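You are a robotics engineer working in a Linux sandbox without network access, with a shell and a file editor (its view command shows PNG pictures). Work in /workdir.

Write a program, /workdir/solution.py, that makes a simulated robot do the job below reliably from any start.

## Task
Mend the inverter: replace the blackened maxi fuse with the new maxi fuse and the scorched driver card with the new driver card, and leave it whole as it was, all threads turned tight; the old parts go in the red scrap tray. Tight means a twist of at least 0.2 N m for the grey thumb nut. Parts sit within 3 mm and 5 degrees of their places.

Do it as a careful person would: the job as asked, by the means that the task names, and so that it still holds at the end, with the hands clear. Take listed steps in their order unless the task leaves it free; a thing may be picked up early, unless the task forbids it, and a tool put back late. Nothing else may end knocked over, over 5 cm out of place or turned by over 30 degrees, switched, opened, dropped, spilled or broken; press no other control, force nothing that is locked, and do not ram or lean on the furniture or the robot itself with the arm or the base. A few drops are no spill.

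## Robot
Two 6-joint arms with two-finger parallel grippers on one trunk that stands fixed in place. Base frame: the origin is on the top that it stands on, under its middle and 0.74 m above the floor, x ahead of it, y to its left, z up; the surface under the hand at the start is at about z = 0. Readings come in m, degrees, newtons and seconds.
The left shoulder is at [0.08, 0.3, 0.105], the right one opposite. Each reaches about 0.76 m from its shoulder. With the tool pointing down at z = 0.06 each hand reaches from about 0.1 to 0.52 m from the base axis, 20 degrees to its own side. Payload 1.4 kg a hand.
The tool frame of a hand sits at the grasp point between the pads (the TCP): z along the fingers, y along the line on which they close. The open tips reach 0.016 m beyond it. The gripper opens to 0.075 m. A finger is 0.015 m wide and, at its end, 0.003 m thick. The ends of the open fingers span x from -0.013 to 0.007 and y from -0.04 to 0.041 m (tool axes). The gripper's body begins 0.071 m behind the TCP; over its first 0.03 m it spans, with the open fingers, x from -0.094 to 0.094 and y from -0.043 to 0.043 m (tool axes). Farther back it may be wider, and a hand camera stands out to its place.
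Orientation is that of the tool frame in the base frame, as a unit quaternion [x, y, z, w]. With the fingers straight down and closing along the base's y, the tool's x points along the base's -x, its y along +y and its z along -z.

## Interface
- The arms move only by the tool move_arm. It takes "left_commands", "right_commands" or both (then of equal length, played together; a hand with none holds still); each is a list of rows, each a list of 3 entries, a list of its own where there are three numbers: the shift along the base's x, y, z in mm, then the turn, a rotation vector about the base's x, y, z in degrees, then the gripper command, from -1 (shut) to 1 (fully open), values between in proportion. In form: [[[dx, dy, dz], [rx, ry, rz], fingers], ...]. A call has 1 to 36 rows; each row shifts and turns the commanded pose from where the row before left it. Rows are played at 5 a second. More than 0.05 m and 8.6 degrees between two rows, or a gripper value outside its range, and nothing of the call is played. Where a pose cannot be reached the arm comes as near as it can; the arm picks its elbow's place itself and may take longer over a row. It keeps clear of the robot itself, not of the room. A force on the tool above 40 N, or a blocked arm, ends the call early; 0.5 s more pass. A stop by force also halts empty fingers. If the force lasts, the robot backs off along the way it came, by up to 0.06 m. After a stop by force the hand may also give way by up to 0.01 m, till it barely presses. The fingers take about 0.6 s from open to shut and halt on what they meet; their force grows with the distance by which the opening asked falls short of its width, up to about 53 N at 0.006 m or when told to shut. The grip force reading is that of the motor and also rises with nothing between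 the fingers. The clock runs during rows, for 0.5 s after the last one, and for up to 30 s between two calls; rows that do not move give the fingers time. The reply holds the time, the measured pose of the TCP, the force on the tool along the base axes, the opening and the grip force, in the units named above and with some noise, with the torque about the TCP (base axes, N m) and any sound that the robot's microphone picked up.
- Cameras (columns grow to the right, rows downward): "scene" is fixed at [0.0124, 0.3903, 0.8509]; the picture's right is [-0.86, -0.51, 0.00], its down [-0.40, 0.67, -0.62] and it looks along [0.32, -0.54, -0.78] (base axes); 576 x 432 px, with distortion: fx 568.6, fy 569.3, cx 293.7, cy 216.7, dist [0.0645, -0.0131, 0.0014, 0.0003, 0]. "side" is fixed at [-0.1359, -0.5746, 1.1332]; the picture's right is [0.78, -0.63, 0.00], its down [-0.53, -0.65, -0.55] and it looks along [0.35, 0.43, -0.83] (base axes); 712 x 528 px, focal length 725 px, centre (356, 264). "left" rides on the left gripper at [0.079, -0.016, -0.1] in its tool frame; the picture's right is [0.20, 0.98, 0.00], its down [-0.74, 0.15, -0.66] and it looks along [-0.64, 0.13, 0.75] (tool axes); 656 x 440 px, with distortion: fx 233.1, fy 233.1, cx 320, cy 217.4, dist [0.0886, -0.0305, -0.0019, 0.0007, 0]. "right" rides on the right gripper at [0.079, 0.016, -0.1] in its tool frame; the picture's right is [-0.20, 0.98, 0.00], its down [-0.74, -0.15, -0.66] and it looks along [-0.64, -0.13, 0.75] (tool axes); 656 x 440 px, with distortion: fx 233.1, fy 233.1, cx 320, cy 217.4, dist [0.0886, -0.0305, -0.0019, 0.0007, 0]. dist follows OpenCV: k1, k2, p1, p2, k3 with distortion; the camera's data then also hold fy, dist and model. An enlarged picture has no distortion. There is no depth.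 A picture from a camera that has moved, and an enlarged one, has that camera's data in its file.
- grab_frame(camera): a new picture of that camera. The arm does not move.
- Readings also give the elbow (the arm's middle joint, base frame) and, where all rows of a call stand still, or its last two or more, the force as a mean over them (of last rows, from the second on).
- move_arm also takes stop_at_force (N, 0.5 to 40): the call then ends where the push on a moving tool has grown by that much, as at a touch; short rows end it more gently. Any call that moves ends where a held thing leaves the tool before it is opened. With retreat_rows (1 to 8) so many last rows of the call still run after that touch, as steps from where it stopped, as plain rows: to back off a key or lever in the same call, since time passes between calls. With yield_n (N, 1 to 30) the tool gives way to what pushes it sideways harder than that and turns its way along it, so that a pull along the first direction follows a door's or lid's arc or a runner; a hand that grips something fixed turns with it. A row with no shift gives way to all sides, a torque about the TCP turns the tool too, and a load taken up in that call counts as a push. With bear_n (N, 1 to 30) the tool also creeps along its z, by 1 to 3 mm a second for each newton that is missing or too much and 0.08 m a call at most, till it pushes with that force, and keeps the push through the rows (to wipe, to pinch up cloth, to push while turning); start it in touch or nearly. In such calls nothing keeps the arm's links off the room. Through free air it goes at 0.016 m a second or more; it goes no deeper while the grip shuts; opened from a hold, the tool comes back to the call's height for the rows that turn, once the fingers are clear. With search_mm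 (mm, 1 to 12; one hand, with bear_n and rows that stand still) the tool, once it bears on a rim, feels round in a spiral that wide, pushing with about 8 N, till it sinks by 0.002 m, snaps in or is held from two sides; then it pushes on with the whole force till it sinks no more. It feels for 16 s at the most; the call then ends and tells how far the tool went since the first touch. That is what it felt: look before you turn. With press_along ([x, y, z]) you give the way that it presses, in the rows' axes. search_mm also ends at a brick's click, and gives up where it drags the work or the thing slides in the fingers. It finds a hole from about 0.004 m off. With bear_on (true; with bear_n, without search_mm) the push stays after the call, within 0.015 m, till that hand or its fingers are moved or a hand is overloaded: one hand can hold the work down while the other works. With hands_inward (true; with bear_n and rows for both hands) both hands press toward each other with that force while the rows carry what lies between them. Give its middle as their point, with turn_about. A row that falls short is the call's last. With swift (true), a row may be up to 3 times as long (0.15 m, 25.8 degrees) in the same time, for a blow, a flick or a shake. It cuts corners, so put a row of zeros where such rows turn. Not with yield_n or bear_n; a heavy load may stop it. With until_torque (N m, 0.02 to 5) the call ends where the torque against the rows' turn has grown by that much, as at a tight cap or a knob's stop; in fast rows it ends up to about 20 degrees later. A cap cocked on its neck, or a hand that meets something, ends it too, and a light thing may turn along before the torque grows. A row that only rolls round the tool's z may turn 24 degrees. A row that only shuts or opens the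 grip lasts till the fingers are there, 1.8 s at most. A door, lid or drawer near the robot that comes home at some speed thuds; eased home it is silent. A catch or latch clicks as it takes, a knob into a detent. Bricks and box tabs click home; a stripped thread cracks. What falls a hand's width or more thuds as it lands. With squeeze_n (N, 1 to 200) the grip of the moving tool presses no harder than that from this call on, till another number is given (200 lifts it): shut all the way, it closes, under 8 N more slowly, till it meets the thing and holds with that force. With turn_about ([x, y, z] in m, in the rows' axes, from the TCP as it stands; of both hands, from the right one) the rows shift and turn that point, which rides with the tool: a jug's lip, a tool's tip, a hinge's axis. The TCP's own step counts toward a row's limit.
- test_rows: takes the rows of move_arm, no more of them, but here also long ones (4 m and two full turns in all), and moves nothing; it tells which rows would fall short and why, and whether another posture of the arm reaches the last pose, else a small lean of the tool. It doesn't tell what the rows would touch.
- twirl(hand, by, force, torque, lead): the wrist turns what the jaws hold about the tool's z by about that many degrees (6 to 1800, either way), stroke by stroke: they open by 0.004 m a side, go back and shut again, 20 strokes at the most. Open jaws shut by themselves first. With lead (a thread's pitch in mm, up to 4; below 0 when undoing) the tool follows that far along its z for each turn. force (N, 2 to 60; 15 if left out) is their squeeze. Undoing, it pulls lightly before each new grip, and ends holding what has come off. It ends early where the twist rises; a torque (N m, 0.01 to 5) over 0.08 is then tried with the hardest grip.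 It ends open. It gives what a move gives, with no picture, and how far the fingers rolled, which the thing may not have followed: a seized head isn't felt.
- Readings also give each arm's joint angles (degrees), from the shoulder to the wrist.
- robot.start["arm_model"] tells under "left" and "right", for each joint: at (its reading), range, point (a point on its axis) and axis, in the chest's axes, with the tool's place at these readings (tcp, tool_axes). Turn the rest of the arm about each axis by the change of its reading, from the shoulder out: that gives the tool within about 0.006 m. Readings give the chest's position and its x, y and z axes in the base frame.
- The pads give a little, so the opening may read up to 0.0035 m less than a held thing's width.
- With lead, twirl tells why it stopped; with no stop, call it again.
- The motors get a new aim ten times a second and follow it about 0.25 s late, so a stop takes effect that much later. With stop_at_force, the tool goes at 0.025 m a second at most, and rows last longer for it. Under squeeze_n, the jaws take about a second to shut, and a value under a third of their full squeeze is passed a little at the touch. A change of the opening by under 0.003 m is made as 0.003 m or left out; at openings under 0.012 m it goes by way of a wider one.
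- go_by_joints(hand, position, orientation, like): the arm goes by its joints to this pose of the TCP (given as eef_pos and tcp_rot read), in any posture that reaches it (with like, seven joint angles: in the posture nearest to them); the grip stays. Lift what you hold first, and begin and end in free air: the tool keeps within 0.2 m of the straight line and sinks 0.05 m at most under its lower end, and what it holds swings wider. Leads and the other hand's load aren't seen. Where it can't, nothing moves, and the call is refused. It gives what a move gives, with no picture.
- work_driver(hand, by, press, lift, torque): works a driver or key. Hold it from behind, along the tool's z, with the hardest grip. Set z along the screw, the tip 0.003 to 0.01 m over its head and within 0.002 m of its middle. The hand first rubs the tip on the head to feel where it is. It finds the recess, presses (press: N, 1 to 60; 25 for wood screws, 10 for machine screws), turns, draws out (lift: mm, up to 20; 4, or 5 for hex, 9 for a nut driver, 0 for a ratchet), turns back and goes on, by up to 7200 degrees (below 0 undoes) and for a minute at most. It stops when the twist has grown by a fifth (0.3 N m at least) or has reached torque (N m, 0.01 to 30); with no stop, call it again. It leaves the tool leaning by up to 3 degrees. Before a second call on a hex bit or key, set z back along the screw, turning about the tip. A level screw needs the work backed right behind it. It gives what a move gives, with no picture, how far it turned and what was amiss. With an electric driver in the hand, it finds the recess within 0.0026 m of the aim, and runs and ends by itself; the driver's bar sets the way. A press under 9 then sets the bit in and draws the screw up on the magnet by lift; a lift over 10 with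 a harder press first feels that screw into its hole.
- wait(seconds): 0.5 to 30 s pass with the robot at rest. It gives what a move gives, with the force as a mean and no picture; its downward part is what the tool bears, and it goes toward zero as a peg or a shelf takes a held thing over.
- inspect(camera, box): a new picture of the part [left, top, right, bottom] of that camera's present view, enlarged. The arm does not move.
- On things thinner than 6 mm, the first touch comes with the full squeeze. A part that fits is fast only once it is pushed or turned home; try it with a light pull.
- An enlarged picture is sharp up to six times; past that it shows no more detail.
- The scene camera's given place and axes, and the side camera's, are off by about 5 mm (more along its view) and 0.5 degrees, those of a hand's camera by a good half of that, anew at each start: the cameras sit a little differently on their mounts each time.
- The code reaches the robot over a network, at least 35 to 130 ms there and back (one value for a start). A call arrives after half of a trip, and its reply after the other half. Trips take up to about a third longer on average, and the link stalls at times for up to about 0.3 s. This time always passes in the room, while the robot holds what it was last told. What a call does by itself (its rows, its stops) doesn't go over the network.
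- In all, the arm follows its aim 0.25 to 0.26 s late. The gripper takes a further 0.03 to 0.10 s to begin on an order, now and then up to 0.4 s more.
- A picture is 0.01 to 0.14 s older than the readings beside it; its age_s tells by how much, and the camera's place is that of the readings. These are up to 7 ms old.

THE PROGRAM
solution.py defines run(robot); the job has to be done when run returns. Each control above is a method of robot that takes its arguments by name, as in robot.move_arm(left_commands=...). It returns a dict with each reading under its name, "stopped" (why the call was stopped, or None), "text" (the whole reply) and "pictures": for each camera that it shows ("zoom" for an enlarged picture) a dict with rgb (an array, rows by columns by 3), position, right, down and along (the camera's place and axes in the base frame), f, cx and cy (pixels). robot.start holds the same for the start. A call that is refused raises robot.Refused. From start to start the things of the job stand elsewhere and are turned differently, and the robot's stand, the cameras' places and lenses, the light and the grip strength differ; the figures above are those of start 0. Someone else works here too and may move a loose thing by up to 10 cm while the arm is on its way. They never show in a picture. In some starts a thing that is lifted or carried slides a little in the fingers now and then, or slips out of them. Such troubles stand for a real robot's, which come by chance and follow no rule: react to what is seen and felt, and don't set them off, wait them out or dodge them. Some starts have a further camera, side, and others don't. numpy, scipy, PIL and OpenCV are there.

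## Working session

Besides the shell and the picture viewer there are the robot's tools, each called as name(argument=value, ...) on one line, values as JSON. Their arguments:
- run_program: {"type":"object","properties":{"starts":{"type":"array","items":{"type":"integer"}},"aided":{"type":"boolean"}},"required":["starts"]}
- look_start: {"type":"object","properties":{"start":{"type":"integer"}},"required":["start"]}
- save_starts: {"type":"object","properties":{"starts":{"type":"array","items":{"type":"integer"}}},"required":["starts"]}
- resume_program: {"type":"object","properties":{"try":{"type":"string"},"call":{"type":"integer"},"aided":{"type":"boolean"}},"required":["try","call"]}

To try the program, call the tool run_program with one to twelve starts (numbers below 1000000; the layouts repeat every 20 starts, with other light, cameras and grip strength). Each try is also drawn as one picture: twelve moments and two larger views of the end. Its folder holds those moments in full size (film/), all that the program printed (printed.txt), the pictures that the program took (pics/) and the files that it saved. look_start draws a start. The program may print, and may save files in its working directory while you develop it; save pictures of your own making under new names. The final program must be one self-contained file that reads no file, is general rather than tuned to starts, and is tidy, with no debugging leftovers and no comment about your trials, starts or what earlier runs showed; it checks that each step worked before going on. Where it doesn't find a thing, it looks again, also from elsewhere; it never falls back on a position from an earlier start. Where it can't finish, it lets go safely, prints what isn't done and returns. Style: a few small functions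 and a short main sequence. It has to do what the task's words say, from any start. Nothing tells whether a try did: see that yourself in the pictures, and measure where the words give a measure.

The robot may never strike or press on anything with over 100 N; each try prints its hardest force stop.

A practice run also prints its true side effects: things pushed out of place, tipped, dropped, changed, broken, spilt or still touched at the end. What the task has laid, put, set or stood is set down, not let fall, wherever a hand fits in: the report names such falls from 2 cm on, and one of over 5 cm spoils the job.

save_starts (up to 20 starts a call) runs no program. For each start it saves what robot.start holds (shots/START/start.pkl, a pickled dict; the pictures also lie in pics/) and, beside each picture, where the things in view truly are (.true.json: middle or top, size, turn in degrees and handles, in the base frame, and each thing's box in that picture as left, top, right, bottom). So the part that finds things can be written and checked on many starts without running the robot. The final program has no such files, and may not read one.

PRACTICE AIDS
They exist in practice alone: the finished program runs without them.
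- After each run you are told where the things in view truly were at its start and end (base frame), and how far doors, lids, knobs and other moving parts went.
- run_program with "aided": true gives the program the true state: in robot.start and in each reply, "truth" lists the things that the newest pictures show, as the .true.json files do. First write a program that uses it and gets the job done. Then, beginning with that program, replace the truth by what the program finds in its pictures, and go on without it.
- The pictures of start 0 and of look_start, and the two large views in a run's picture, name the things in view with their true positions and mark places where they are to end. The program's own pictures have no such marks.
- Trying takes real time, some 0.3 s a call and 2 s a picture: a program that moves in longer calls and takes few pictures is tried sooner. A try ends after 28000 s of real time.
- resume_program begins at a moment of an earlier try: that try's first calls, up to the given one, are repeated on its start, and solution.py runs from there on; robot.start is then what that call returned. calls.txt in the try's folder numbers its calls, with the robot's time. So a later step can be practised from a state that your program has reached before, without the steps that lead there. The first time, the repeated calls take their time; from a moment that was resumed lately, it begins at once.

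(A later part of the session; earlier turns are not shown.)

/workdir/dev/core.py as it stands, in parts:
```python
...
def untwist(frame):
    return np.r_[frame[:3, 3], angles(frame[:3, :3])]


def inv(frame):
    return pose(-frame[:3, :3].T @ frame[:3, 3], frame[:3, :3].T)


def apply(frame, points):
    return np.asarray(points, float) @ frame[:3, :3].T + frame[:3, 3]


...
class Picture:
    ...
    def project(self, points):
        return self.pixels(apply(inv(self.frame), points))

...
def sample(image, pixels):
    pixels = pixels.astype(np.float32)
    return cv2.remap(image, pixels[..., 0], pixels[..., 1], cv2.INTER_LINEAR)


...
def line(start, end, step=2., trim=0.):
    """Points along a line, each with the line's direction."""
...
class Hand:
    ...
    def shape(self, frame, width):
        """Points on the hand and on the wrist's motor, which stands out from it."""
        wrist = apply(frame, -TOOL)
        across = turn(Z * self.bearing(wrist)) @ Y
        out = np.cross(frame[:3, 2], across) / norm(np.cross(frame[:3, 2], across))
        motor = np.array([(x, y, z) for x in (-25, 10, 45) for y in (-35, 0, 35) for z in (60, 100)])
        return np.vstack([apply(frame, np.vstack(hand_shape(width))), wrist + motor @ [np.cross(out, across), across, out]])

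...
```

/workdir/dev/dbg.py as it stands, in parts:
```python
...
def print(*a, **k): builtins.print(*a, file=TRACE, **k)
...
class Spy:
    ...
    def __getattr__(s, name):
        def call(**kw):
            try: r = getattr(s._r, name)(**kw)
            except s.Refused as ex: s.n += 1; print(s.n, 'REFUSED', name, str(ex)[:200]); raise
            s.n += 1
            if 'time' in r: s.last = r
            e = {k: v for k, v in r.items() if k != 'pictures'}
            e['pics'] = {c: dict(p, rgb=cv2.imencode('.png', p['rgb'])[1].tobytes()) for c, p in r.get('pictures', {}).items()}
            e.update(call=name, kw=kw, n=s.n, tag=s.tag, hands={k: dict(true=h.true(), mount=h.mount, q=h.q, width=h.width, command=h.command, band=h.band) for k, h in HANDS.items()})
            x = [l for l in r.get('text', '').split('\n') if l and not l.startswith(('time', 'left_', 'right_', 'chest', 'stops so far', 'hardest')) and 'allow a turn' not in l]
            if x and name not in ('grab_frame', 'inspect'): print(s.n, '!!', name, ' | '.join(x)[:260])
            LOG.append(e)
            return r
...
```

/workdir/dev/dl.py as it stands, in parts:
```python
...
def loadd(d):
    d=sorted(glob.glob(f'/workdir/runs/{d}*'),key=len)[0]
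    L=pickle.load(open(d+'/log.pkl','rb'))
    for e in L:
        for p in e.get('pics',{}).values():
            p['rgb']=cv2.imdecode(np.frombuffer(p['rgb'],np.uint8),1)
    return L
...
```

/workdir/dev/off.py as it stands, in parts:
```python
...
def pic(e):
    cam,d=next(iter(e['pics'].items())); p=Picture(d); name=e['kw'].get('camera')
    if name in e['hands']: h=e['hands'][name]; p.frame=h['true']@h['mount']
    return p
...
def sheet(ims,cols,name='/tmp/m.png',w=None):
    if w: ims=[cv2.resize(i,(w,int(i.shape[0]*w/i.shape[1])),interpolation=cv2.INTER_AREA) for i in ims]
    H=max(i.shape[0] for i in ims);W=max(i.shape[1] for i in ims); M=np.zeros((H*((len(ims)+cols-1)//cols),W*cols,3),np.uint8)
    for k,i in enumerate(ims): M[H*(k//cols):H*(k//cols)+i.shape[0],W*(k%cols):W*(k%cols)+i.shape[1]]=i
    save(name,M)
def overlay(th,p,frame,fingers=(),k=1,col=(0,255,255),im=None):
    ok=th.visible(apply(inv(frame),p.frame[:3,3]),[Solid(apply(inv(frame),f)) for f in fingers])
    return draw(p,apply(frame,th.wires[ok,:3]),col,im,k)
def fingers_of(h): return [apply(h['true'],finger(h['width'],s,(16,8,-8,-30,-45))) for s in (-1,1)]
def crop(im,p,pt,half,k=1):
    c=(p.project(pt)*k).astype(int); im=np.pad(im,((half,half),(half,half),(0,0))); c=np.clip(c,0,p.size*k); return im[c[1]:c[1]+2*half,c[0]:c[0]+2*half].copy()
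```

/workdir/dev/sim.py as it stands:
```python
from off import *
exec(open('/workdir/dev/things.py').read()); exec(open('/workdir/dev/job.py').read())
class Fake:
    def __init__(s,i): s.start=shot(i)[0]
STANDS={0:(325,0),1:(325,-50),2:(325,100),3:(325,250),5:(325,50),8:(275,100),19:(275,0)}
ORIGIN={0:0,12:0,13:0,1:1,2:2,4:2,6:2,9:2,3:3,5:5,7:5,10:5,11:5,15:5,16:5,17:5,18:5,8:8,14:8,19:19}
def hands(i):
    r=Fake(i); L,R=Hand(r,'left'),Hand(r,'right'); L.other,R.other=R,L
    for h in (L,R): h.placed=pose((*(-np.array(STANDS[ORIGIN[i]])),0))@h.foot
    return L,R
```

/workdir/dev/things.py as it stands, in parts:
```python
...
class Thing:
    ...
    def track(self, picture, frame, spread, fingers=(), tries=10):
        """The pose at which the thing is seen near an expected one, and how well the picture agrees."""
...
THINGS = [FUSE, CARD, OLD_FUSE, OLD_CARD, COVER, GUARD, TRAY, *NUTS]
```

```bash
cd /workdir; cut -c1-190 runs/021_start19/trace.txt | head -130
```

```text
resumed 019_start19/marks.pkl 433 miss 0.53 time 690.4 690.4
==== mark 438 step 7 scrap the old fuse t=690
439 travel l p[ -1.7 286.  151.2] e[ 0.  -0.3  1.2][ 0.3 -0.3 -0.2] F [ 3.4 -1.4  3.3] lag [-0.8 -0.8  0.8 -0.6  0.2  0.4] w 31.0 0.2
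chose gap 25.0 26 yaw 90 pitch 55 [-51.  -92.6  77.6] 
440 travel r p[ -54.6 -160.9  138.7] e[-3.6  1.6  0.7][ 0.4  0.5 -0.4] F [2.8 2.2 2.9] lag [-0.2 -0.6  0.7  0.3 -0.1 -1.6] w 25.8 0.1
441 fix r 149 [ 1.5  0.7  1.6 -0.1 -0.2 -0.2]
442 glide r p[-54.8 -92.3 123.9] e[-3.8  0.3  0.9][-0.3  0.7 -0.5] F [2.6 1.1 2.9] lag [-1.3 -0.1  0.5 -0.7 -1.4 -0.9] w 25.8 0.1
443 fix r 106 [-1.   1.3  0.9  0.3 -0.2  0.5]
444 glide r p[-55.2 -91.9 108. ] e[-4.2  0.7 -1.6][-0.7  0.9 -0.2] F [-1.2  0.9  2.3] lag [-1.5  1.   0.6 -0.8 -1.5 -1.9] w 25.8 0.1
451 settle False r p[-51.2 -92.6 110. ] e[-0.2 -0.1  0.4][-0.   0.4 -0.8] F [ 0.1 -1.   2. ] lag [-0.7  1.2  0.3 -0.3 -0.9 -1.6] w 25.8 0.2
452 glide r p[-51.5 -93.6  76.9] e[-0.5 -1.1 -0.7][-0.4  0.3 -0.2] F [-1.3 -0.9  3.4] lag [-0.9  1.2  0.4 -0.8 -1.4 -1.9] w 25.8 0.0
453 settle True r p[-51.4 -92.5  76.8] e[-0.4  0.1 -0.8][-0.4  0.2  0.1] F [-3.6 -1.8 -2.3] lag [-0.7  1.2 -1.6 -0.2 -1.1 -1.5] w 25.8 0.0
454 jaws 0 r p[-53.9 -92.4  76.8] F [-3.5 -3.4  0.2] lag [-0.6  1.1 -1.5 -0.9 -0.4 -1. ] w 9.9 53.5
455 travel l p[-25.6 102.4 135.1] e[-2.1  0.7 -2.9][0.3 0.5 0. ] F [-3.6  4.2 -3.1] lag [ 0.2  0.8 -1.3  0.6 -0.5 -0.8] w 23.8 0.0
456 fix l 163 [-0.8 -0.5 -0.2  0.1  0.3 -0.1]
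457 glide l p[-25.8  33.8 120.2] e[-2.3  2.1 -2.8][ 0.5  0.6 -0.1] F [-1.7  5.1 -3.4] lag [ 0.3  0.8 -1.3 -0.7 -0.4  0.6] w 23.8 0.1
458 fix l 138 [ 0.1  0.  -0.1 -0.1  0.  -0.2]
459 glide l p[-23.6  31.7  88.5] e[-0.1  0.1  0.6][ 0.3 -0.2  0. ] F [1.2 1.  3.1] lag [ 0.2  0.8  0.8 -0.7  0.2 -0.4] w 23.8 0.0
459 settle True l p[-23.6  31.7  88.5] e[-0.1  0.1  0.6][ 0.3 -0.2  0. ] F [1.2 1.  3.1] lag [ 0.2  0.8  0.8 -0.7  0.2 -0.4] w 23.8 0.0
460 glide l p[-23.8  31.6  55.5] e[-0.3 -0.1 -0.3][ 0.1  0.1 -0.1] F [ 0.  -0.7  2.6] lag [-0.4  0.7  0.7 -0.6 -0.6 -0.4] w 23.8 0.1
460 settle True l p[-23.8  31.6  55.5] e[-0.3 -0.1 -0.3][ 0.1  0.1 -0.1] F [ 0.  -0.7  2.6] lag [-0.4  0.7  0.7 -0.6 -0.6 -0.4] w 23.8 0.1
461 jaws 0 l p[-24.2  31.4  55.3] F [ 0.6 -2.   5.5] lag [-0.4  0.6  0.9 -0.9 -0.5 -0.5] w 8.1 54.0
462 push [  0  17 -20] r p[-57.7 -91.3  74.6] F [ -0.9 -13.7  19.8] lag [ 0.5  3.9  3.   1.9  1.6 -2.1] w 9.6 53.7
463 push [ 0.  0. 14.] l p[-23.3  31.4  56.7] F [ -0.2  -1.2 -14.1] lag [-0.4 -3.8 -3.2 -1.2  1.2  0. ] w 8.1 53.7
464 push [ 0.  0. 18.] l p[-22.8  31.4  65. ] F [-2.6  0.5 -8.9] lag [-0.4 -3.6 -3.8 -2.   1.2  0.5] w 8.1 53.7
465 !! move_arm heard: pop
465 push [ 0.  0. 22.] l p[ -6.4  13.2 111.1] F [-0.7 -0.5 -3.2] lag [-0.3 -0.9 -1.4 -0.7  0.4 -0.1] w 8.1 54.1
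467 jaws 26 r p[-56.2 -90.9  76.7] F [ 1.5 -1.3  0.5] lag [-0.   0.4  0.2  0.2 -0.4  0.1] w 25.8 0.0
468 glide r p[ -48.8 -123.8  102.2] e[ 6.4 -0.3  2.5][ 0.4 -0.9 -0.1] F [-0.9  1.6 -4.6] lag [-0.3 -0.8 -1.   0.9 -0.7 -0.7] w 25.8 0.0
470 travel r p[ -53.4 -443.6  152. ] e[-0.4 -3.6  2. ][ 0.1 -0.2 -0.5] F [-2.7  4.1 -4.4] lag [-0.2  0.7 -0.7  0.4  0.8  0.8] w 25.8 0.1
chose gap 20.0 75 yaw -24 pitch 24 [  64.6 -171.2  138. ] 
472 travel l p[  64.7 -170.3  139.6] e[0.1 0.9 1.6][-0.1 -0.4 -0.3] F [-6.2 10.4 -5.5] lag [ 0.4  1.2 -0.9  0.7  0.6  0.9] w 8.1 54.0
473 fix l 62 [-0.   2.2  1.7 -0.4 -0.2 -0. ]
474 seen tray 0.97 [  63.  -172.5   33.6   -2.2    1.     1.3] change [-1.8 -1.8  0.6] [-1.2 -0.4 -0.5]
chose gap 8.0 26.1 yaw -38 pitch 10 [  39.2 -168.1   43.5] 
476 travel l p[  38.7 -166.4   60.1] e[-0.5  1.7  0.7][ 0.4  0.  -0.1] F [-6.7  8.8 -2.9] lag [ 0.4  0.8 -0.3 -1.3  0.5 -0.3] w 8.1 54.4
477 fix l 119 [-0.5  3.2  2.7 -0.5 -0.  -0.1]
478 seen old fuse 0.12 [  41.6 -167.5   54.4  -12.9   26.7   52.4] change [ 0.2 -1.  -0.5] [-0.2 -0.1  1.3]
479 settle True l p[  39.3 -168.    58.3] e[ 0.1  0.1 -1.1][ 0.5 -0.5 -0.2] F [ 0.2  2.2 -2.2] lag [ 0.4 -1.  -0.6 -0.5  0.4 -0.5] w 8.1 54.7
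480 glide l p[  37.8 -166.6   41. ] e[-1.4  1.5  0.5][0.3 0.6 0.3] F [ 6.7 -9.   2.8] lag [-0.3 -1.   0.7 -1.1 -0.4  0.2] w 8.1 53.8
481 jaws 26 l p[  38.4 -167.6   39.3] F [ 7.5 -8.3  1.6] lag [-0.3 -0.8 -0.  -0.1 -0.3  0.3] w 26.1 0.2
482 glide l p[  36.1 -164.3  118. ] e[ -2.3   3.3 -20. ][ 2.7  1.7 -0. ] F [-0.2 -0.9 -2.5] lag [-0.5 -0.9 -1.1 -0.5 -1.   0.4] w 26.1 0.0
483 fix l 126 [ 0.5 -0.9  0.  -0.   0.   0.1]
==== mark 484 step 8 fit the new fuse t=756
486 travel l p[ -1.3 285.7 152.6] e[ 0.4 -0.6  2.6][ 0.1 -0.6  0.1] F [ 2.9 -1.1  2.6] lag [-0.7 -0.7  0.8  0.6  0.2 -1. ] w 26.1 0.0
chose gap 6.0 43.2 yaw -240 pitch 25 [-209.3 -117.9   16.9] (np.float64(28.8),)
488 travel r p[-209.1 -119.5   46. ] e[ 0.2 -1.7 -0.9][-0.5 -0.1 -0.1] F [ 2.6 -0.3  3. ] lag [ 0.2  0.7  0.6 -0.8  0.4  0.5] w 43.8 0.0
489 fix r 102 [ 0.4  0.6  0.9 -0.3 -0.   0.1]
490 seen new fuse 0.75 [-204.9 -135.3    5.5   91.6  -52.6   90. ] change [-1.8 -6.7  1.2] [0.6 0.4 0.3]
491 glide r p[-210.1 -125.6   36.5] e[ 1.  -1.1  0.4][-0.1 -0.2 -0.4] F [2.1 3.3 1.4] lag [ 0.4 -0.5  0.6 -0.8  0.3  0.4] w 43.8 0.1
495 settle True r p[-211.5 -124.6   35.8] e[-0.4 -0.  -0.3][-0.5  0.1  0.3] F [-0.5  0.4  2.3] lag [-0.5  0.3  0.7 -0.7 -0.4 -0.6] w 43.8 0.1
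496 glide r p[-211.7 -127.4   19.3] e[-0.5 -2.8  1.1][-0.7  0.2  0.1] F [ 1.7 -1.   5.9] lag [ 0.2  0.7  1.  -1.9  0.8  0.7] w 43.5 0.0
497 jaws 0 r p[-211.5 -126.    19.1] F [ 0.7 -3.   6.6] lag [ 0.   0.7  0.9 -1.4  0.5  0.2] w 27.8 53.3
498 glide r p[-210.9 -125.9   47.2] e[ 0.6  0.1 -2. ][-0.3 -0.  -0.2] F [-0.4  0.8 -3.1] lag [-0.1 -0.5 -1.3  0.9  0.3 -0.3] w 27.8 53.7
chose gap 7.0 45.8 yaw -89 pitch 24 [ -17.4 -256.8   31.9] 
501 travel r p[ -19.8 -256.9   40. ] e[-2.3 -0.1 -1.9][-0.1  0.4 -0.1] F [-1.2 -1.4  2.1] lag [ 0.2  0.7  0.2 -0.5 -0.5  0.3] w 27.8 53.9
502 fix r 108 [ 2.   0.2  0.9  0.2  0.5 -0. ]
503 seen new fuse 0.72 [ -20.2 -243.5   26.5  -68.1  -67.4  -69.4] change [0.7 0.4 1.3] [ 1.5  0.3 -1. ]
504 settle True r p[ -18.7 -256.6   39.7] e[-0.5  0.3 -1. ][-0.   0.2  0.1] F [-1.5 -2.1 -2.3] lag [ 0.3  0.4 -0.8  0.6  0.7  0.6] w 27.8 54.1
505 glide r p[ -18.8 -257.5   24.6] e[-0.6 -0.7  2.9][-0.2  0.1 -0.2] F [-0.9  0.5  6.7] lag [ 0.   1.   1.2 -1.5  0.6  0.4] w 27.8 54.6
506 jaws 46 r p[ -12.1 -257.3   25. ] F [-0.7 -1.   6.2] lag [-0.   1.   1.3 -0.3 -0.3  0.2] w 45.5 0.1
507 glide r p[ -11.3 -257.   137.5] e[ 0.8  0.4 -0.5][ 0.1 -0.6 -0. ] F [ 0.5 -2.1 -2. ] lag [ 0.3 -0.5 -1.1  1.1  0.6  0.5] w 45.8 0.1
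chose gap 6.0 43.2 yaw -269 pitch 15 [ -19.  -262.7   25.3] (np.float64(28.8),)
509 travel r p[ -20.7 -263.    54.4] e[-1.7 -0.3 -0.9][-0.1  0.7 -0.2] F [-1.1 -1.7  2.2] lag [ 0.3  0.4  0.7 -0.8  0.6  0.4] w 42.9 0.2
510 fix r 131 [-0.9 -2.   1.3 -0.3 -0.3  0. ]
511 seen new fuse 0.90 [ -18.7 -243.4   11.4  -69.1  -71.5  -67.4] change [ 0.8  2.6 -0.7] [-1.7 -0.3  0.3]
512 glide r p[ -18.5 -260.2   43.8] e[-0.3 -0.   1.2][-0.1  0.3 -0.1] F [ 3.1 -1.   2.2] lag [ 0.3 -0.9  1.  -1.   0.5  0.4] w 42.9 0.1
514 settle True r p[ -18.  -259.7   43.2] e[0.2 0.5 0.6][ 0.1 -0.   0.1] F [3.7 2.4 1.1] lag [-0.4 -0.8  0.8 -0.6 -0.5 -0.6] w 42.9 0.0
515 glide r p[ -20.3 -261.    24.9] e[-2.2 -0.8  0.3][-0.1  0.4 -0. ] F [-1.5  0.7  4.9] lag [-0.3  0.5  0.8 -1.2  0.4  0.8] w 42.6 0.0
516 jaws 0 r p[ -19.1 -260.6   24.9] F [-0.4  2.5  4.3] lag [-0.3  0.6  0.8 -0.9  0.4  0.5] w 28.1 53.9
517 glide r p[ -18.1 -260.5   55.4] e[1.  0.1 0.5][ 0.1 -0.3  0. ] F [ 0.9  1.3 -2. ] lag [-0.4 -0.7 -0.9  0.7  0.3 -0.5] w 28.1 53.8
520 travel r p[-96.8 -65.7 119.7] e[-0.6 -0.6 -0.3][-0.7  0.5 -0.1] F [-0.2  0.8  1.9] lag [-0.5  0.2  1.2 -1.4 -0.7 -0.4] w 28.1 53.8
521 seen new fuse 0.94 [-99.4 -44.8 116.8 -42.4 -49.3 -73.1] change [-0.2 -0.6 -0.3] [ 0.5  0.1 -0.4]
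chose gap 8.0 22.9 yaw -171 pitch 6 [-98.  -43.  117.7] (12,)
524 travel l p[-108.2    7.7  146.1] e[-2.3 -0.7 -1.5][ 0.6  0.3 -0.4] F [1.8 1.6 2.2] lag [-0.1  0.4  1.  -1.2 -0.8 -0.6] w 22.9 0.0
525 glide l p[-107.1    8.8  149.2] e[-1.2  0.4  1.6][-0.2  0.2 -0.3] F [ 1.  -2.7  2.3] lag [-0.3 -0.5  0.8 -0.9 -0.1 -0.5] w 22.9 0.1
526 seen new fuse 0.83 [-100.5  -46.8  116.4  -40.9  -48.6  -72.1] change [-0.8 -1.8 -0.6] [1.2 0.3 1.4]
527 glide l p[-105.1  -18.9  122.9] e[-1.9  2.4 -8.9][1.5 0.8 0.1] F [-0.8  4.7 -2.8] lag [ 0.1  0.3 -1.1 -1.1  0.4  0.3] w 22.9 0.0
528 seen new fuse 0.76 [-103.2  -50.9  115.5  -42.3  -47.3  -73.5] change [-3.2 -4.2 -0.9] [ 0.1  0.8 -2. ]
531 settle True l p[-105.6  -25.6  130.9] e[-0.6 -0.2 -0.1][ 0.  -0.2 -0.3] F [-1.4  0.8  2.8] lag [-0.8  0.4  0.6 -0.5 -0.6 -0.3] w 22.9 0.0
532 glide l p[-101.9  -45.7  112. ] e[-0.1  3.5 -4.4][1.2 0.5 0.6] F [-0.8  5.2 -0.6] lag [ 0.3  0.6 -1.1 -1.8  0.   0.3] w 22.9 0.1
539 settle False l p[-102.2  -48.3  114.9] e[-0.4  0.9 -1.6][0.8 0.3 0.2] F [ 0.5  2.9 -6.2] lag [ 0.7 -0.7 -1.9 -1.6 -0.8 -0.7] w 22.9 0.0
540 jaws 0 l p[-102.4  -48.6  115.4] F [1.3 4.3 0. ] lag [ 0.6 -0.7 -1.7 -1.8 -0.9 -0.7] w 8.4 54.1
541 jaws 46 r p[-98.3 -66.  117.7] F [-0.5 -1.1  1.6] lag [-0.4  0.   0.9 -1.3 -0.2 -0.3] w 45.8 0.1
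542 glide r p[ -91.4 -101.2  151.9] e[ 0.3  0.2 -0.4][-0.1 -0.3 -0.2] F [-1.   3.  -4.7] lag [-0.7 -0.6 -1.   0.9 -1.  -0.9] w 45.8 0.1
543 travel r p[ -53.3 -440.   148.7] e[-0.3 -0.  -1.3][-0.1  0.  -0.1] F [-2.   2.3 -3.3] lag [-0.3  0.8 -1.2  0.9  0.5  0.6] w 45.8 0.0
546 travel l p[-26.   29.9  80.8] e[-1.3 -1.3  0.9][-0.4  0.   0. ] F [0.5 0.7 2.2] lag [ 0.3  0.9  0.6 -0.6 -0.4  0.4] w 8.1 54.2
547 fix l 130 [-0.1  0.1 -0.9  0.1  0.  -0.4]
548 seen new fuse 0.54 [-25.7  29.3  83.8   4.2   1.4   1. ] change [-1.2  1.4  4. ] [4.7 1.2 0.7]
549 glide l p[-23.6  29.6  68. ] e[ 0.  -0.9 -0.8][ 0.4 -0.   0.1] F [ 3.3 -4.8  2. ] lag [-0.7 -1.2  1.1 -0.9 -1.  -0.9] w 8.1 54.1
556 settle False l p[-23.2  30.1  69.4] e[ 0.5 -0.4  0.6][-0.1 -0.1  0.1] F [-1.4  1.7  0.1] lag [ 0.1  0.8  0.  -0.6 -0.5 -0.5] w 8.1 54.4
557 glide l p[-21.8  27.8  67.4] e[ 1.9 -2.7  6.6][-0.5 -0.5 -0. ] F [ 0.4 -0.2  6.3] lag [ 0.1  1.   1.2 -1.4 -0.7 -0.6] w 8.1 53.8
558 push [-0. -0. -8.] l p[-21.7  28.   66.9] F [-0.5  2.7  9.1] lag [ 0.1  2.6  1.7  1.4  0.7 -0.1] w 8.1 53.7
558 in [ 1.9 -2.5 15.1 -0.4 -0.5 -0. ] l p[-21.7  28.   66.9] F [-0.5  2.7  9.1] lag [ 0.1  2.6  1.7  1.4  0.7 -0.1] w 8.1 53.7
559 push [ -0.  -0. -14.] l p[-22.   28.5  66.2] F [-0.6  1.1 15.1] lag [0.2 3.9 2.9 2.6 0.7 0.5] w 8.1 53.3
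559 in [ 1.7 -2.1 14.4 -0.1 -0.5  0.1] l p[-22.   28.5  66.2] F [-0.6  1.1 15.1] lag [0.2 3.9 2.9 2.6 0.7 0.5] w 8.1 53.3
561 glide l p[-21.7  31.1  71.7] e[ 2.  -2.   2.9][-0.6 -0.5 -0. ] F [ 1.2 -4.2 -0.5] lag [-0.5 -1.   0.5  0.7 -0.7 -0.6] w 8.1 54.4
568 settle False l p[-22.8  32.3  70.2] e[ 0.9 -0.7  1.4][-0.4  0.1  0.4] F [ 3.4 -5.1  1.2] lag [-0.4 -1.   0.5  0.6 -0.4  0.3] w 8.1 53.7
569 glide l p[-22.4  32.6  67.4] e[ 1.3 -0.4  6.6][-0.3 -0.2  0.5] F [ 2.1 -1.2  8.7] lag [ 0.2  1.   1.5 -1.7  0.5 -1. ] w 8.1 54.2
570 push [-0. -0. -8.] l p[-22.5  33.3  66.7] F [-0.1  0.3  9.9] lag [ 0.1  2.4  2.   1.2  0.6 -0.6] w 8.1 53.6
570 in [ 1.1  2.8 14.9 -0.1 -0.3  0.4] l p[-22.5  33.3  66.7] F [-0.1  0.3  9.9] lag [ 0.1  2.4  2.   1.2  0.6 -0.6] w 8.1 53.6
571 push [ -0.  -0. -14.] l p[-22.6  33.8  66.3] F [-0.2  1.  16.3] lag [0.2 3.7 3.3 2.7 0.8 0.3] w 8.1 54.0
571 in [ 1.   3.3 14.4  0.1 -0.3  0.5] l p[-22.6  33.8  66.3] F [-0.2  1.  16.3] lag [0.2 3.7 3.3 2.7 0.8 0.3] w 8.1 54.0
573 glide l p[-23.8  29.7  68.8] e[-0.2  1.6 -0.1][-0.3 -0.2  0.4] F [-2.6  4.7 -2. ] lag [ 0.2  1.2 -1.7  1.4 -0.7  0.2] w 8.1 54.3
575 settle True l p[-23.4  28.1  68.8] e[ 0.2  0.1 -0. ][-0.2 -0.1  0.4] F [-1.4  3.6 -2.5] lag [ 0.4  0.7 -0.9  0.4 -0.6  0.2] w 8.1 53.6
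576 glide l p[-23.8  26.9  67.3] e[-0.1 -1.2  6.5][-0.2 -0.1  0.2] F [0.8 1.2 8.3] lag [ 0.3  1.   1.6 -1.8 -0.7 -0.9] w 8.1 53.5
577 push [-0. -0. -8.] l p[-24.4  27.5  66.2] F [ 0.5  0.9 10.5] lag [ 0.2  2.6  1.9  1.1  0.4 -0.5] w 8.1 53.4
577 in [-0.7 -3.1 14.4  0.1 -0.3  0. ] l p[-24.4  27.5  66.2] F [ 0.5  0.9 10.5] lag [ 0.2  2.6  1.9  1.1  0.4 -0.5] w 8.1 53.4
578 push [ -0.  -0. -14.] l p[-24.9  27.6  65.8] F [ 0.2  1.1 16.4] lag [0.1 3.8 3.4 2.6 0.2 0.4] w 8.1 53.2
578 in [-1.2 -3.  14.   0.7 -0.8 -0.3] l p[-24.9  27.6  65.8] F [ 0.2  1.1 16.4] lag [0.1 3.8 3.4 2.6 0.2 0.4] w 8.1 53.2
580 glide l p[-22.5  34.1  70.3] e[ 1.2 -1.4  1.5][-0.3 -0.2  0.1] F [ 2.7 -4.8  1.4] lag [-0.5 -1.   0.8  0.8 -0.6 -0.7] w 8.1 54.0
582 settle True l p[-23.5  35.7  69.2] e[0.1 0.2 0.4][-0.   0.2  0. ] F [-0.6 -1.4  1.8] lag [-0.4  0.   0.9  0.5 -0.5 -0.6] w 8.1 54.1
583 glide l p[-24.2  36.1  67.1] e[-0.5  0.6  6.2][ 0.2 -0.   0.2] F [ 3.2 -2.6  8. ] lag [ 0.4  0.5  1.9 -2.2  0.4  0.2] w 8.1 53.6
584 push [-0. -0. -8.] l p[-24.6  36.8  66.3] F [ 3.4 -1.7 11.9] lag [0.3 2.1 2.3 0.7 0.5 0.7] w 8.1 54.2
584 in [-1.   6.3 14.4  0.4 -0.2  0.2] l p[-24.6  36.8  66.3] F [ 3.4 -1.7 11.9] lag [0.3 2.1 2.3 0.7 0.5 0.7] w 8.1 54.2
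585 push [ -0.  -0. -14.] l p[-25.   37.3  65.6] F [ 3.7 -1.4 17.6] lag [0.2 3.3 3.5 2.8 0.2 0.4] w 8.1 54.1
585 in [-1.4  6.7 13.8  0.8 -0.7  0.1] l p[-25.   37.3  65.6] F [ 3.7 -1.4 17.6] lag [0.2 3.3 3.5 2.8 0.2 0.4] w 8.1 54.1
587 glide l p[-24.8  25.3  71.4] e[-1.2 -0.3  2.6][-0.5 -0.5 -0. ] F [-3.   5.  -0.7] lag [ 0.2  0.9 -1.3  1.1 -0.8  0.3] w 8.1 53.7
592 settle True l p[-23.7  25.8  68.7] e[-0.1  0.3 -0.2][ 0.1  0.2 -0.2] F [-0.6 -0.9 -2.9] lag [-0.5 -1.2 -0.9  0.6 -0.5 -0.5] w 8.1 53.8
593 glide l p[-24.5  26.1  66.8] e[-0.9  0.6  6. ][0.2 0.2 0.1] F [ 3.  -1.6  9.4] lag [ 0.2  1.   1.9 -2.3  0.6  0.4] w 8.1 54.1
594 push [-0. -0. -8.] l p[-24.7  26.4  66.1] F [ 1.8 -0.4 12.5] lag [0.2 2.6 2.3 0.7 0.6 0.3] w 8.1 54.3
594 in [-1.1 -4.1 14.3  0.4  0.   0.2] l p[-24.7  26.4  66.1] F [ 1.8 -0.4 12.5] lag [0.2 2.6 2.3 0.7 0.6 0.3] w 8.1 54.3
595 push [ -0.  -0. -14.] l p[-25.   26.6  65.6] F [ 2.1 -1.8 19. ] lag [0.2 3.9 3.7 2.5 0.6 0.5] w 8.1 54.0
595 in [-1.3 -4.  13.8  0.7 -0.1  0.1] l p[-25.   26.6  65.6] F [ 2.1 -1.8 19. ] lag [0.2 3.9 3.7 2.5 0.6 0.5] w 8.1 54.0
Traceback (most recent call last):
  File "solution.py", line 1551, in develop
    (globals().get('attempt') or (lambda hands, f, *a: f(*a)))((L, R), *steps[k][1:])
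    ~~~~~~~~~~~~~~~~~~~~~~~~~~~~~~~~~~~~~~~~~~~~~~~~~~~~~~~~~~^^^^^^^^^^^^^^^^^^^^^^^
  File "solution.py", line 1551, in <lambda>
    (globals().get('attempt') or (lambda hands, f, *a: f(*a)))((L, R), *steps[k][1:])
```

View /workdir/runs/021_start19/film.png

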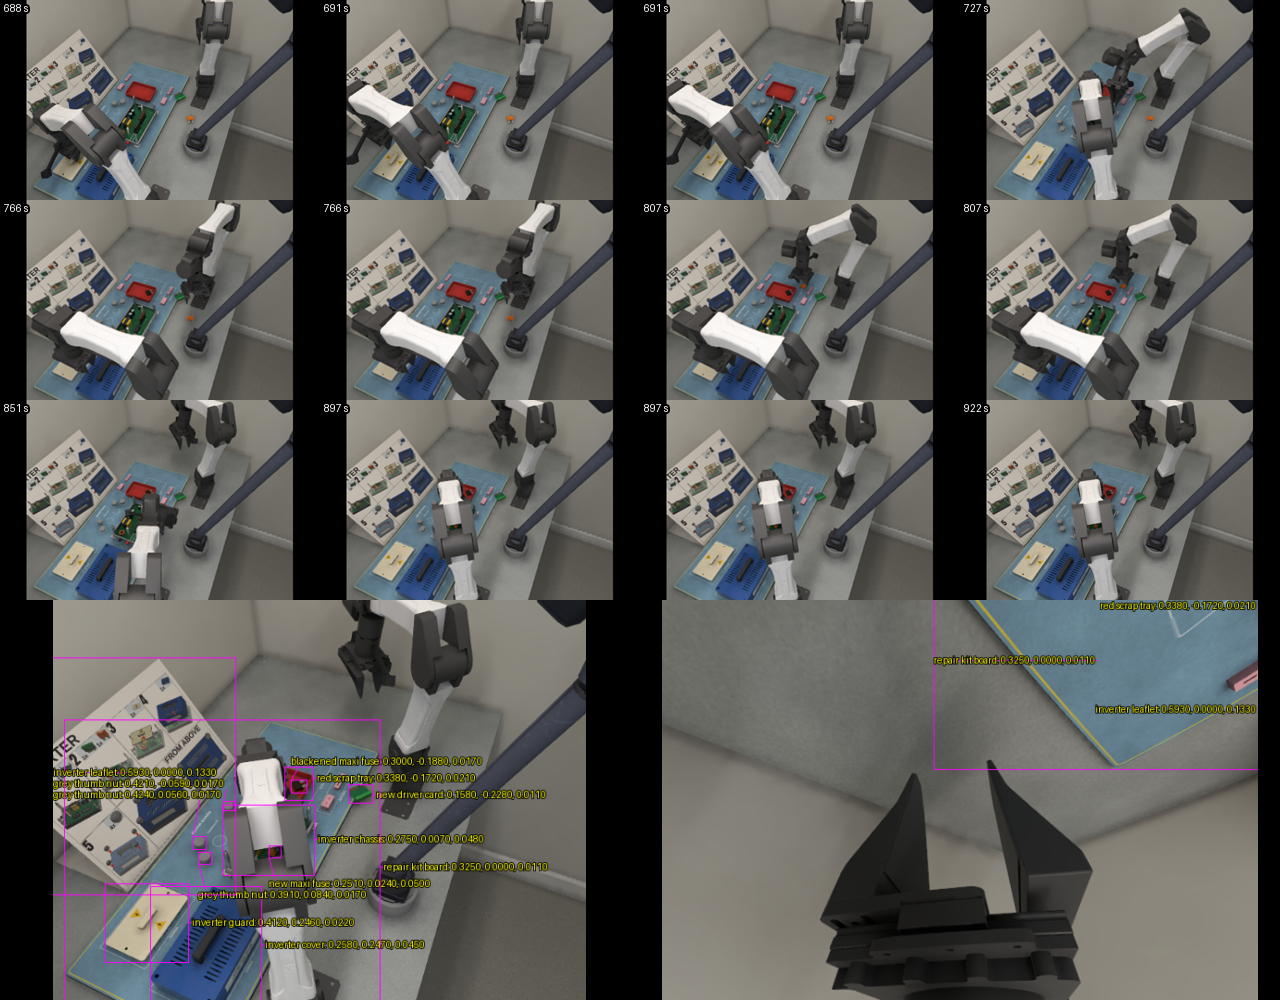

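```bash
cd /workdir; export PYTHONPATH=$PYTHONPATH:/workdir/dev; cat > /tmp/seen.py <<'E'
from sim import *
L=loadd(sys.argv[1]); want=[int(a) for a in sys.argv[4:]]; ims=[]
for e in L:
    if e['pics'] and e['call'] in('inspect','grab_frame') and (e['n'] in want or (not want and e['call']=='inspect')):
        p=pic(e); im=p.rgb.astype(np.uint8)
        if 'seen' in e:
            th=THINGS[e['seen'][0]]; p.frame=e['seen'][2]; h=e['hands'][e['kw']['camera']]
            im=overlay(th,p,e['seen'][1],fingers_of(h))
        cv2.putText(im,f"{e['n']} {e['seen'][3] if 'seen' in e else 0:.2f}",(5,30),0,1,(255,255,0),2); ims.append(im)
sheet(ims,int(sys.argv[2]),w=int(sys.argv[3]))
E
python3 /tmp/seen.py 021_start19 3 656 478 484 521 526 528 548 547 458 474
```

```text
(no output)
```

View /tmp/m.png

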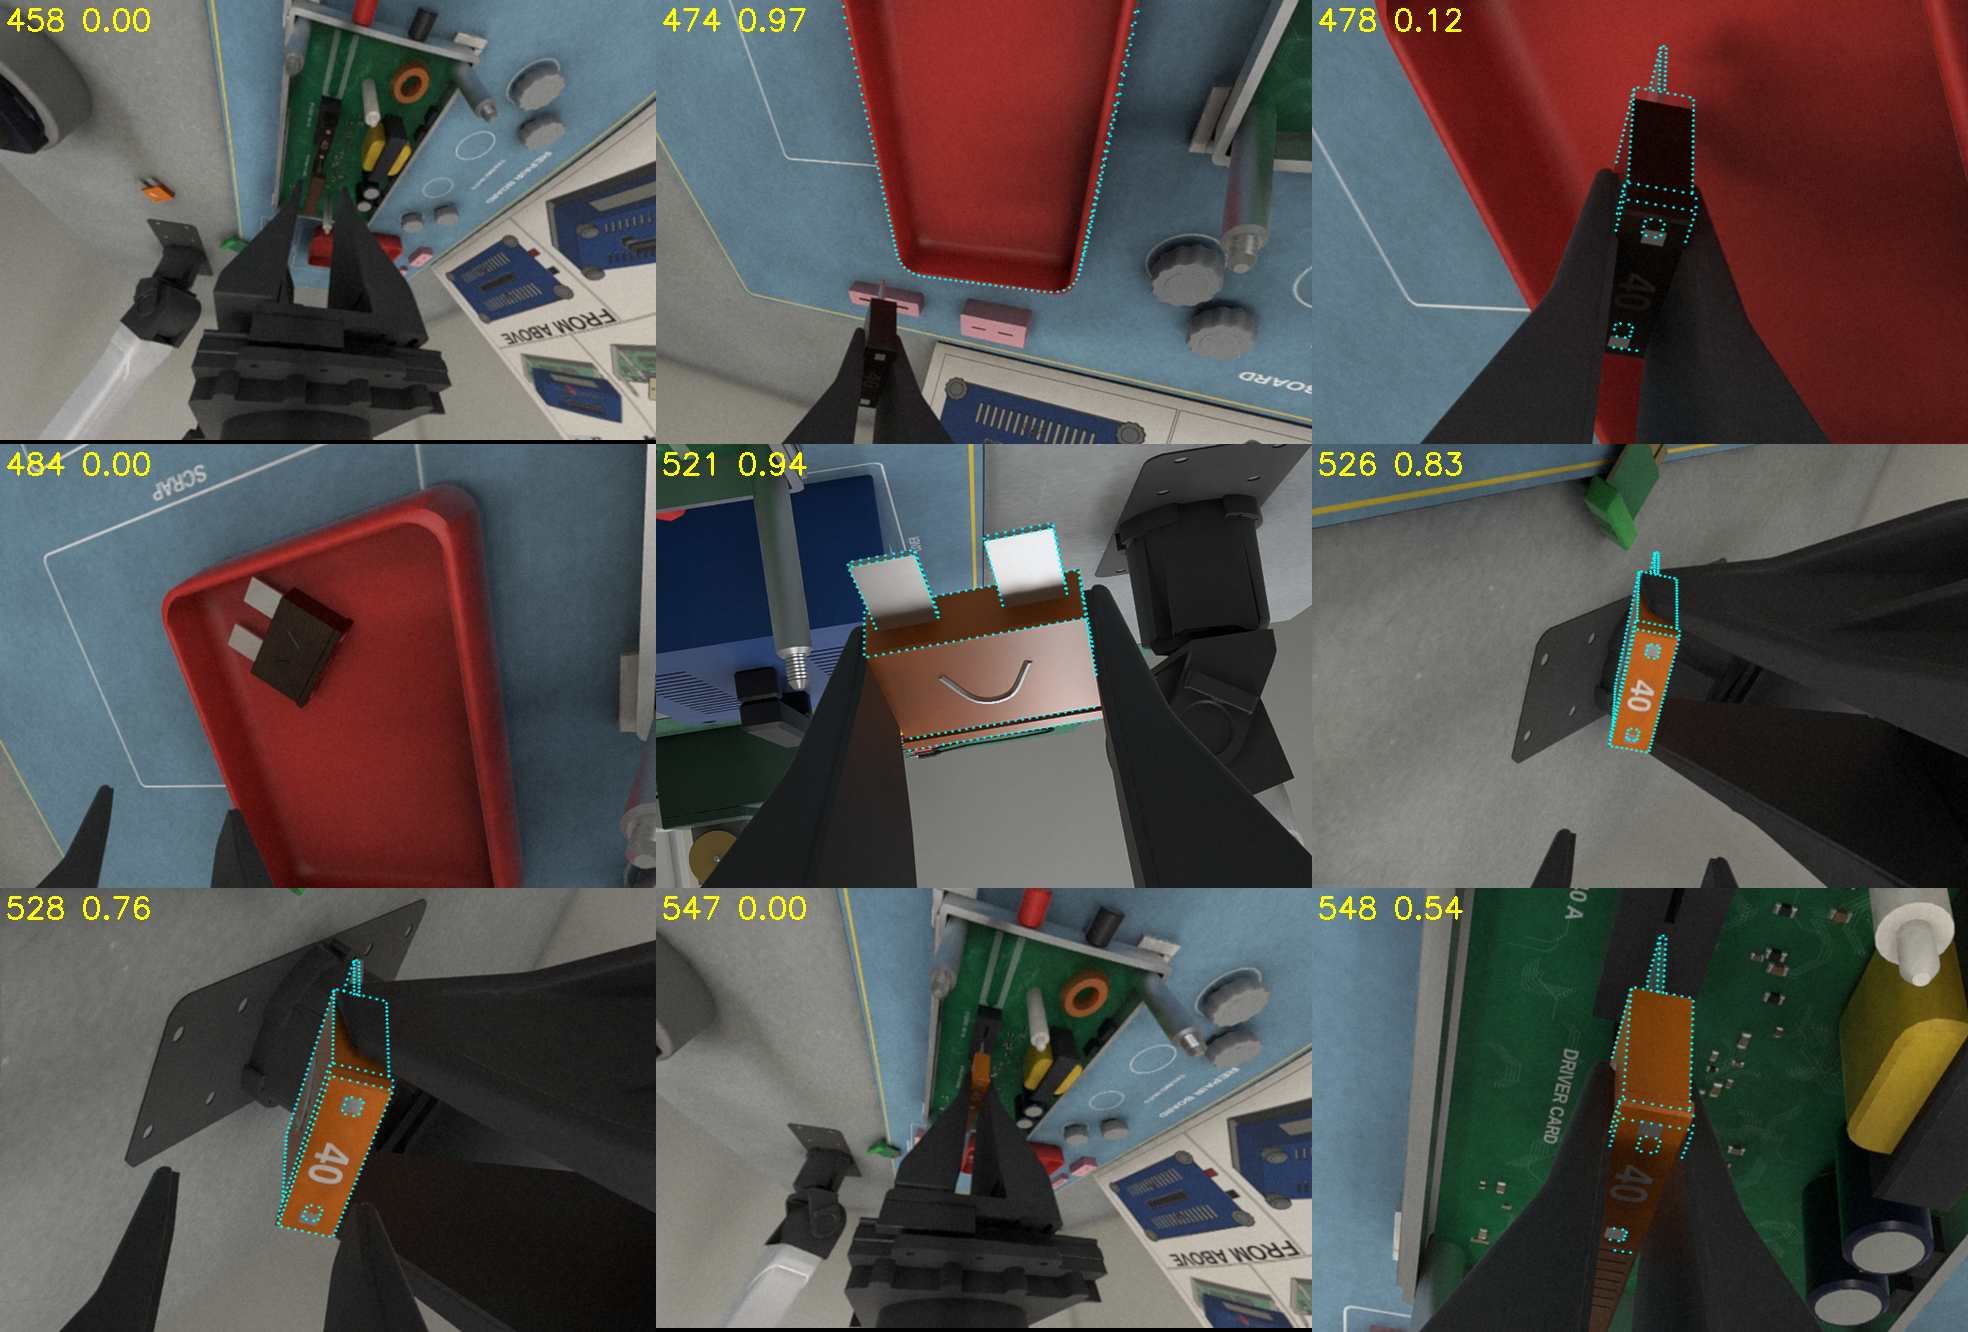

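```bash
cd /workdir; export PYTHONPATH=$PYTHONPATH:/workdir/dev; cat > /tmp/a.py <<'E'
from sim import *
L=loadd('021_start19'); ims=[]
for e in L:
    if e['n'] in (548,478):
        th=THINGS[e['seen'][0]]; p=pic(e); p.frame=e['seen'][2]; h=e['hands'][e['kw']['camera']]; pr=e['seen'][4]
        ims.append(crop(overlay(th,p,pr,fingers_of(h),2),p,apply(pr,th.middle),330,2)[:,130:530])
        for tries in (0,4,30):
            f,sc=th.track(p,pr,[3,3,3,3,3,3],fingers_of(h),tries); print(e['n'],tries,round(sc,2),untwist(inv(pr)@f))
        ims.append(crop(overlay(th,p,f,fingers_of(h),2),p,apply(pr,th.middle),330,2)[:,130:530])
        if e['n']==548: ims.append(crop(cv2.resize(np.clip(p.rgb*1.7,0,255).astype(np.uint8),None,fx=2,fy=2,interpolation=cv2.INTER_CUBIC),p,apply(pr,th.middle),330,2)[:,130:530])
sheet(ims,5)
E
python3 /tmp/a.py
```

```text
478 0 0.12 [-0.29 -0.61 -0.74 -0.82  0.13  1.02]
478 4 0.12 [-0.29 -0.61 -0.74 -0.82  0.13  1.02]
478 30 0.12 [-0.29 -0.61 -0.74 -0.82  0.13  1.02]
548 0 0.52 [-1.14  0.79  3.12 -1.59  0.65  0.15]
548 4 0.54 [-1.01  0.46  3.96  4.66  1.17  0.69]
548 30 0.65 [-1.27  0.73  3.46  0.3   0.5  -0.04]
```

View /tmp/m.png

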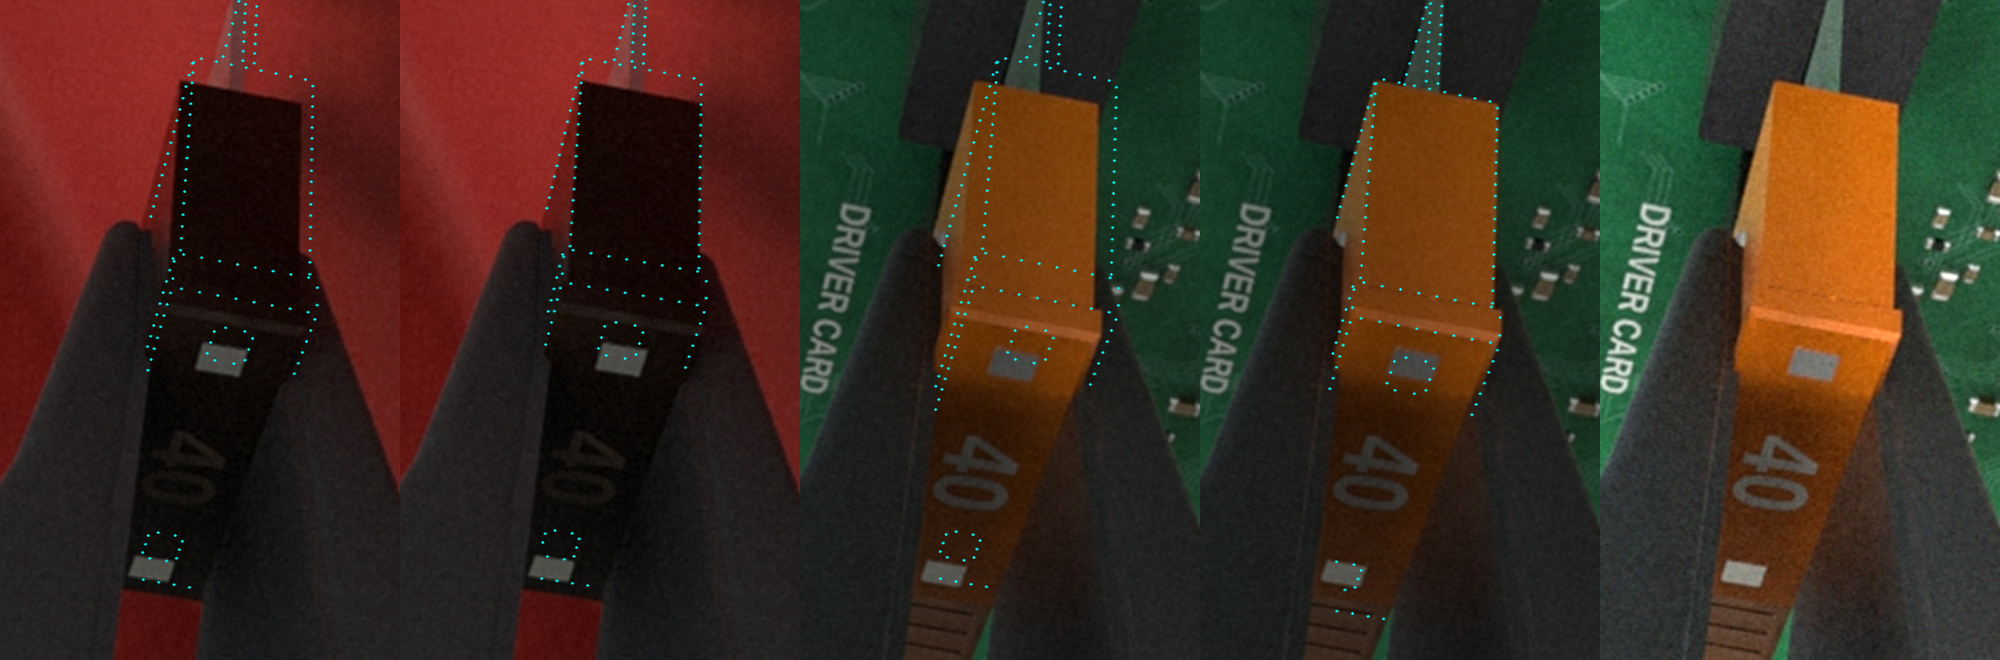

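```bash
cd /workdir; export PYTHONPATH=$PYTHONPATH:/workdir/dev; cat > /tmp/a.py <<'E'
from sim import *
L=loadd('021_start19'); ims=[]
for e in L:
    if e['n'] in (526,528,548,521,511,490):
        th=THINGS[e['seen'][0]]; p=pic(e); p.frame=e['seen'][2]; h=e['hands'][e['kw']['camera']]
        f,sc=th.track(p,e['seen'][1],[3,3,3,3,3,3],fingers_of(h),30); print(e['n'],sc,untwist(inv(e['seen'][1])@f))
        eye=apply(inv(f),p.frame[:3,3]); u=np.arange(-18,18,.06)
        if e['n'] in (526,528,548):
            v=np.arange(-7,7,.06); G=np.stack(np.broadcast_arrays(v[:,None],u,0.),-1); w=-np.arange(-2,37,.06)
            G=np.vstack([G,np.stack(np.broadcast_arrays(u*0+(u*.4)[None]*0+u,14.4*np.sign(eye[1]),w[:,None]),-1)])
        else:
            w=-np.arange(-2,37,.06); G=np.stack(np.broadcast_arrays(np.where(w>-21.6,4.05,.4)[:,None]*np.sign(eye[0]),u,w[:,None]),-1)
        im=np.clip(sample(p.rgb,p.project(apply(f,G)))*1.5,0,255).astype(np.uint8)
        for t in range(-15,16,5): cv2.line(im,(int((t+18)/.06),0),(int((t+18)/.06),im.shape[0]),(0,255,255),1)
        o=len(im)-len(w)
        for t in range(0,36,5): cv2.line(im,(0,o+int((t+2)/.06)),(600,o+int((t+2)/.06)),(0,255,255),1)
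        ims.append(im)
sheet([ims[k] for k in (3,4,5,0,1,2)],3)
E
python3 /tmp/a.py
```

```text
490 0.7666155042899899 [-0.1  -0.02 -0.1  -0.01 -0.04  0.02]
511 0.9183898791008187 [-0.08  0.07  0.09 -0.11  0.06 -0.07]
521 0.9331151710078595 [ 0.03 -0.17 -0.05  0.32 -0.04  0.26]
526 0.5358954278250165 [-0.05  0.26  0.36  0.21 -0.04  0.03]
528 0.6348259234079839 [-0.03 -0.31  0.16  1.82 -0.04  0.3 ]
548 0.6893362893414349 [-0.12  0.41 -0.37 -4.34 -0.42 -0.41]
```

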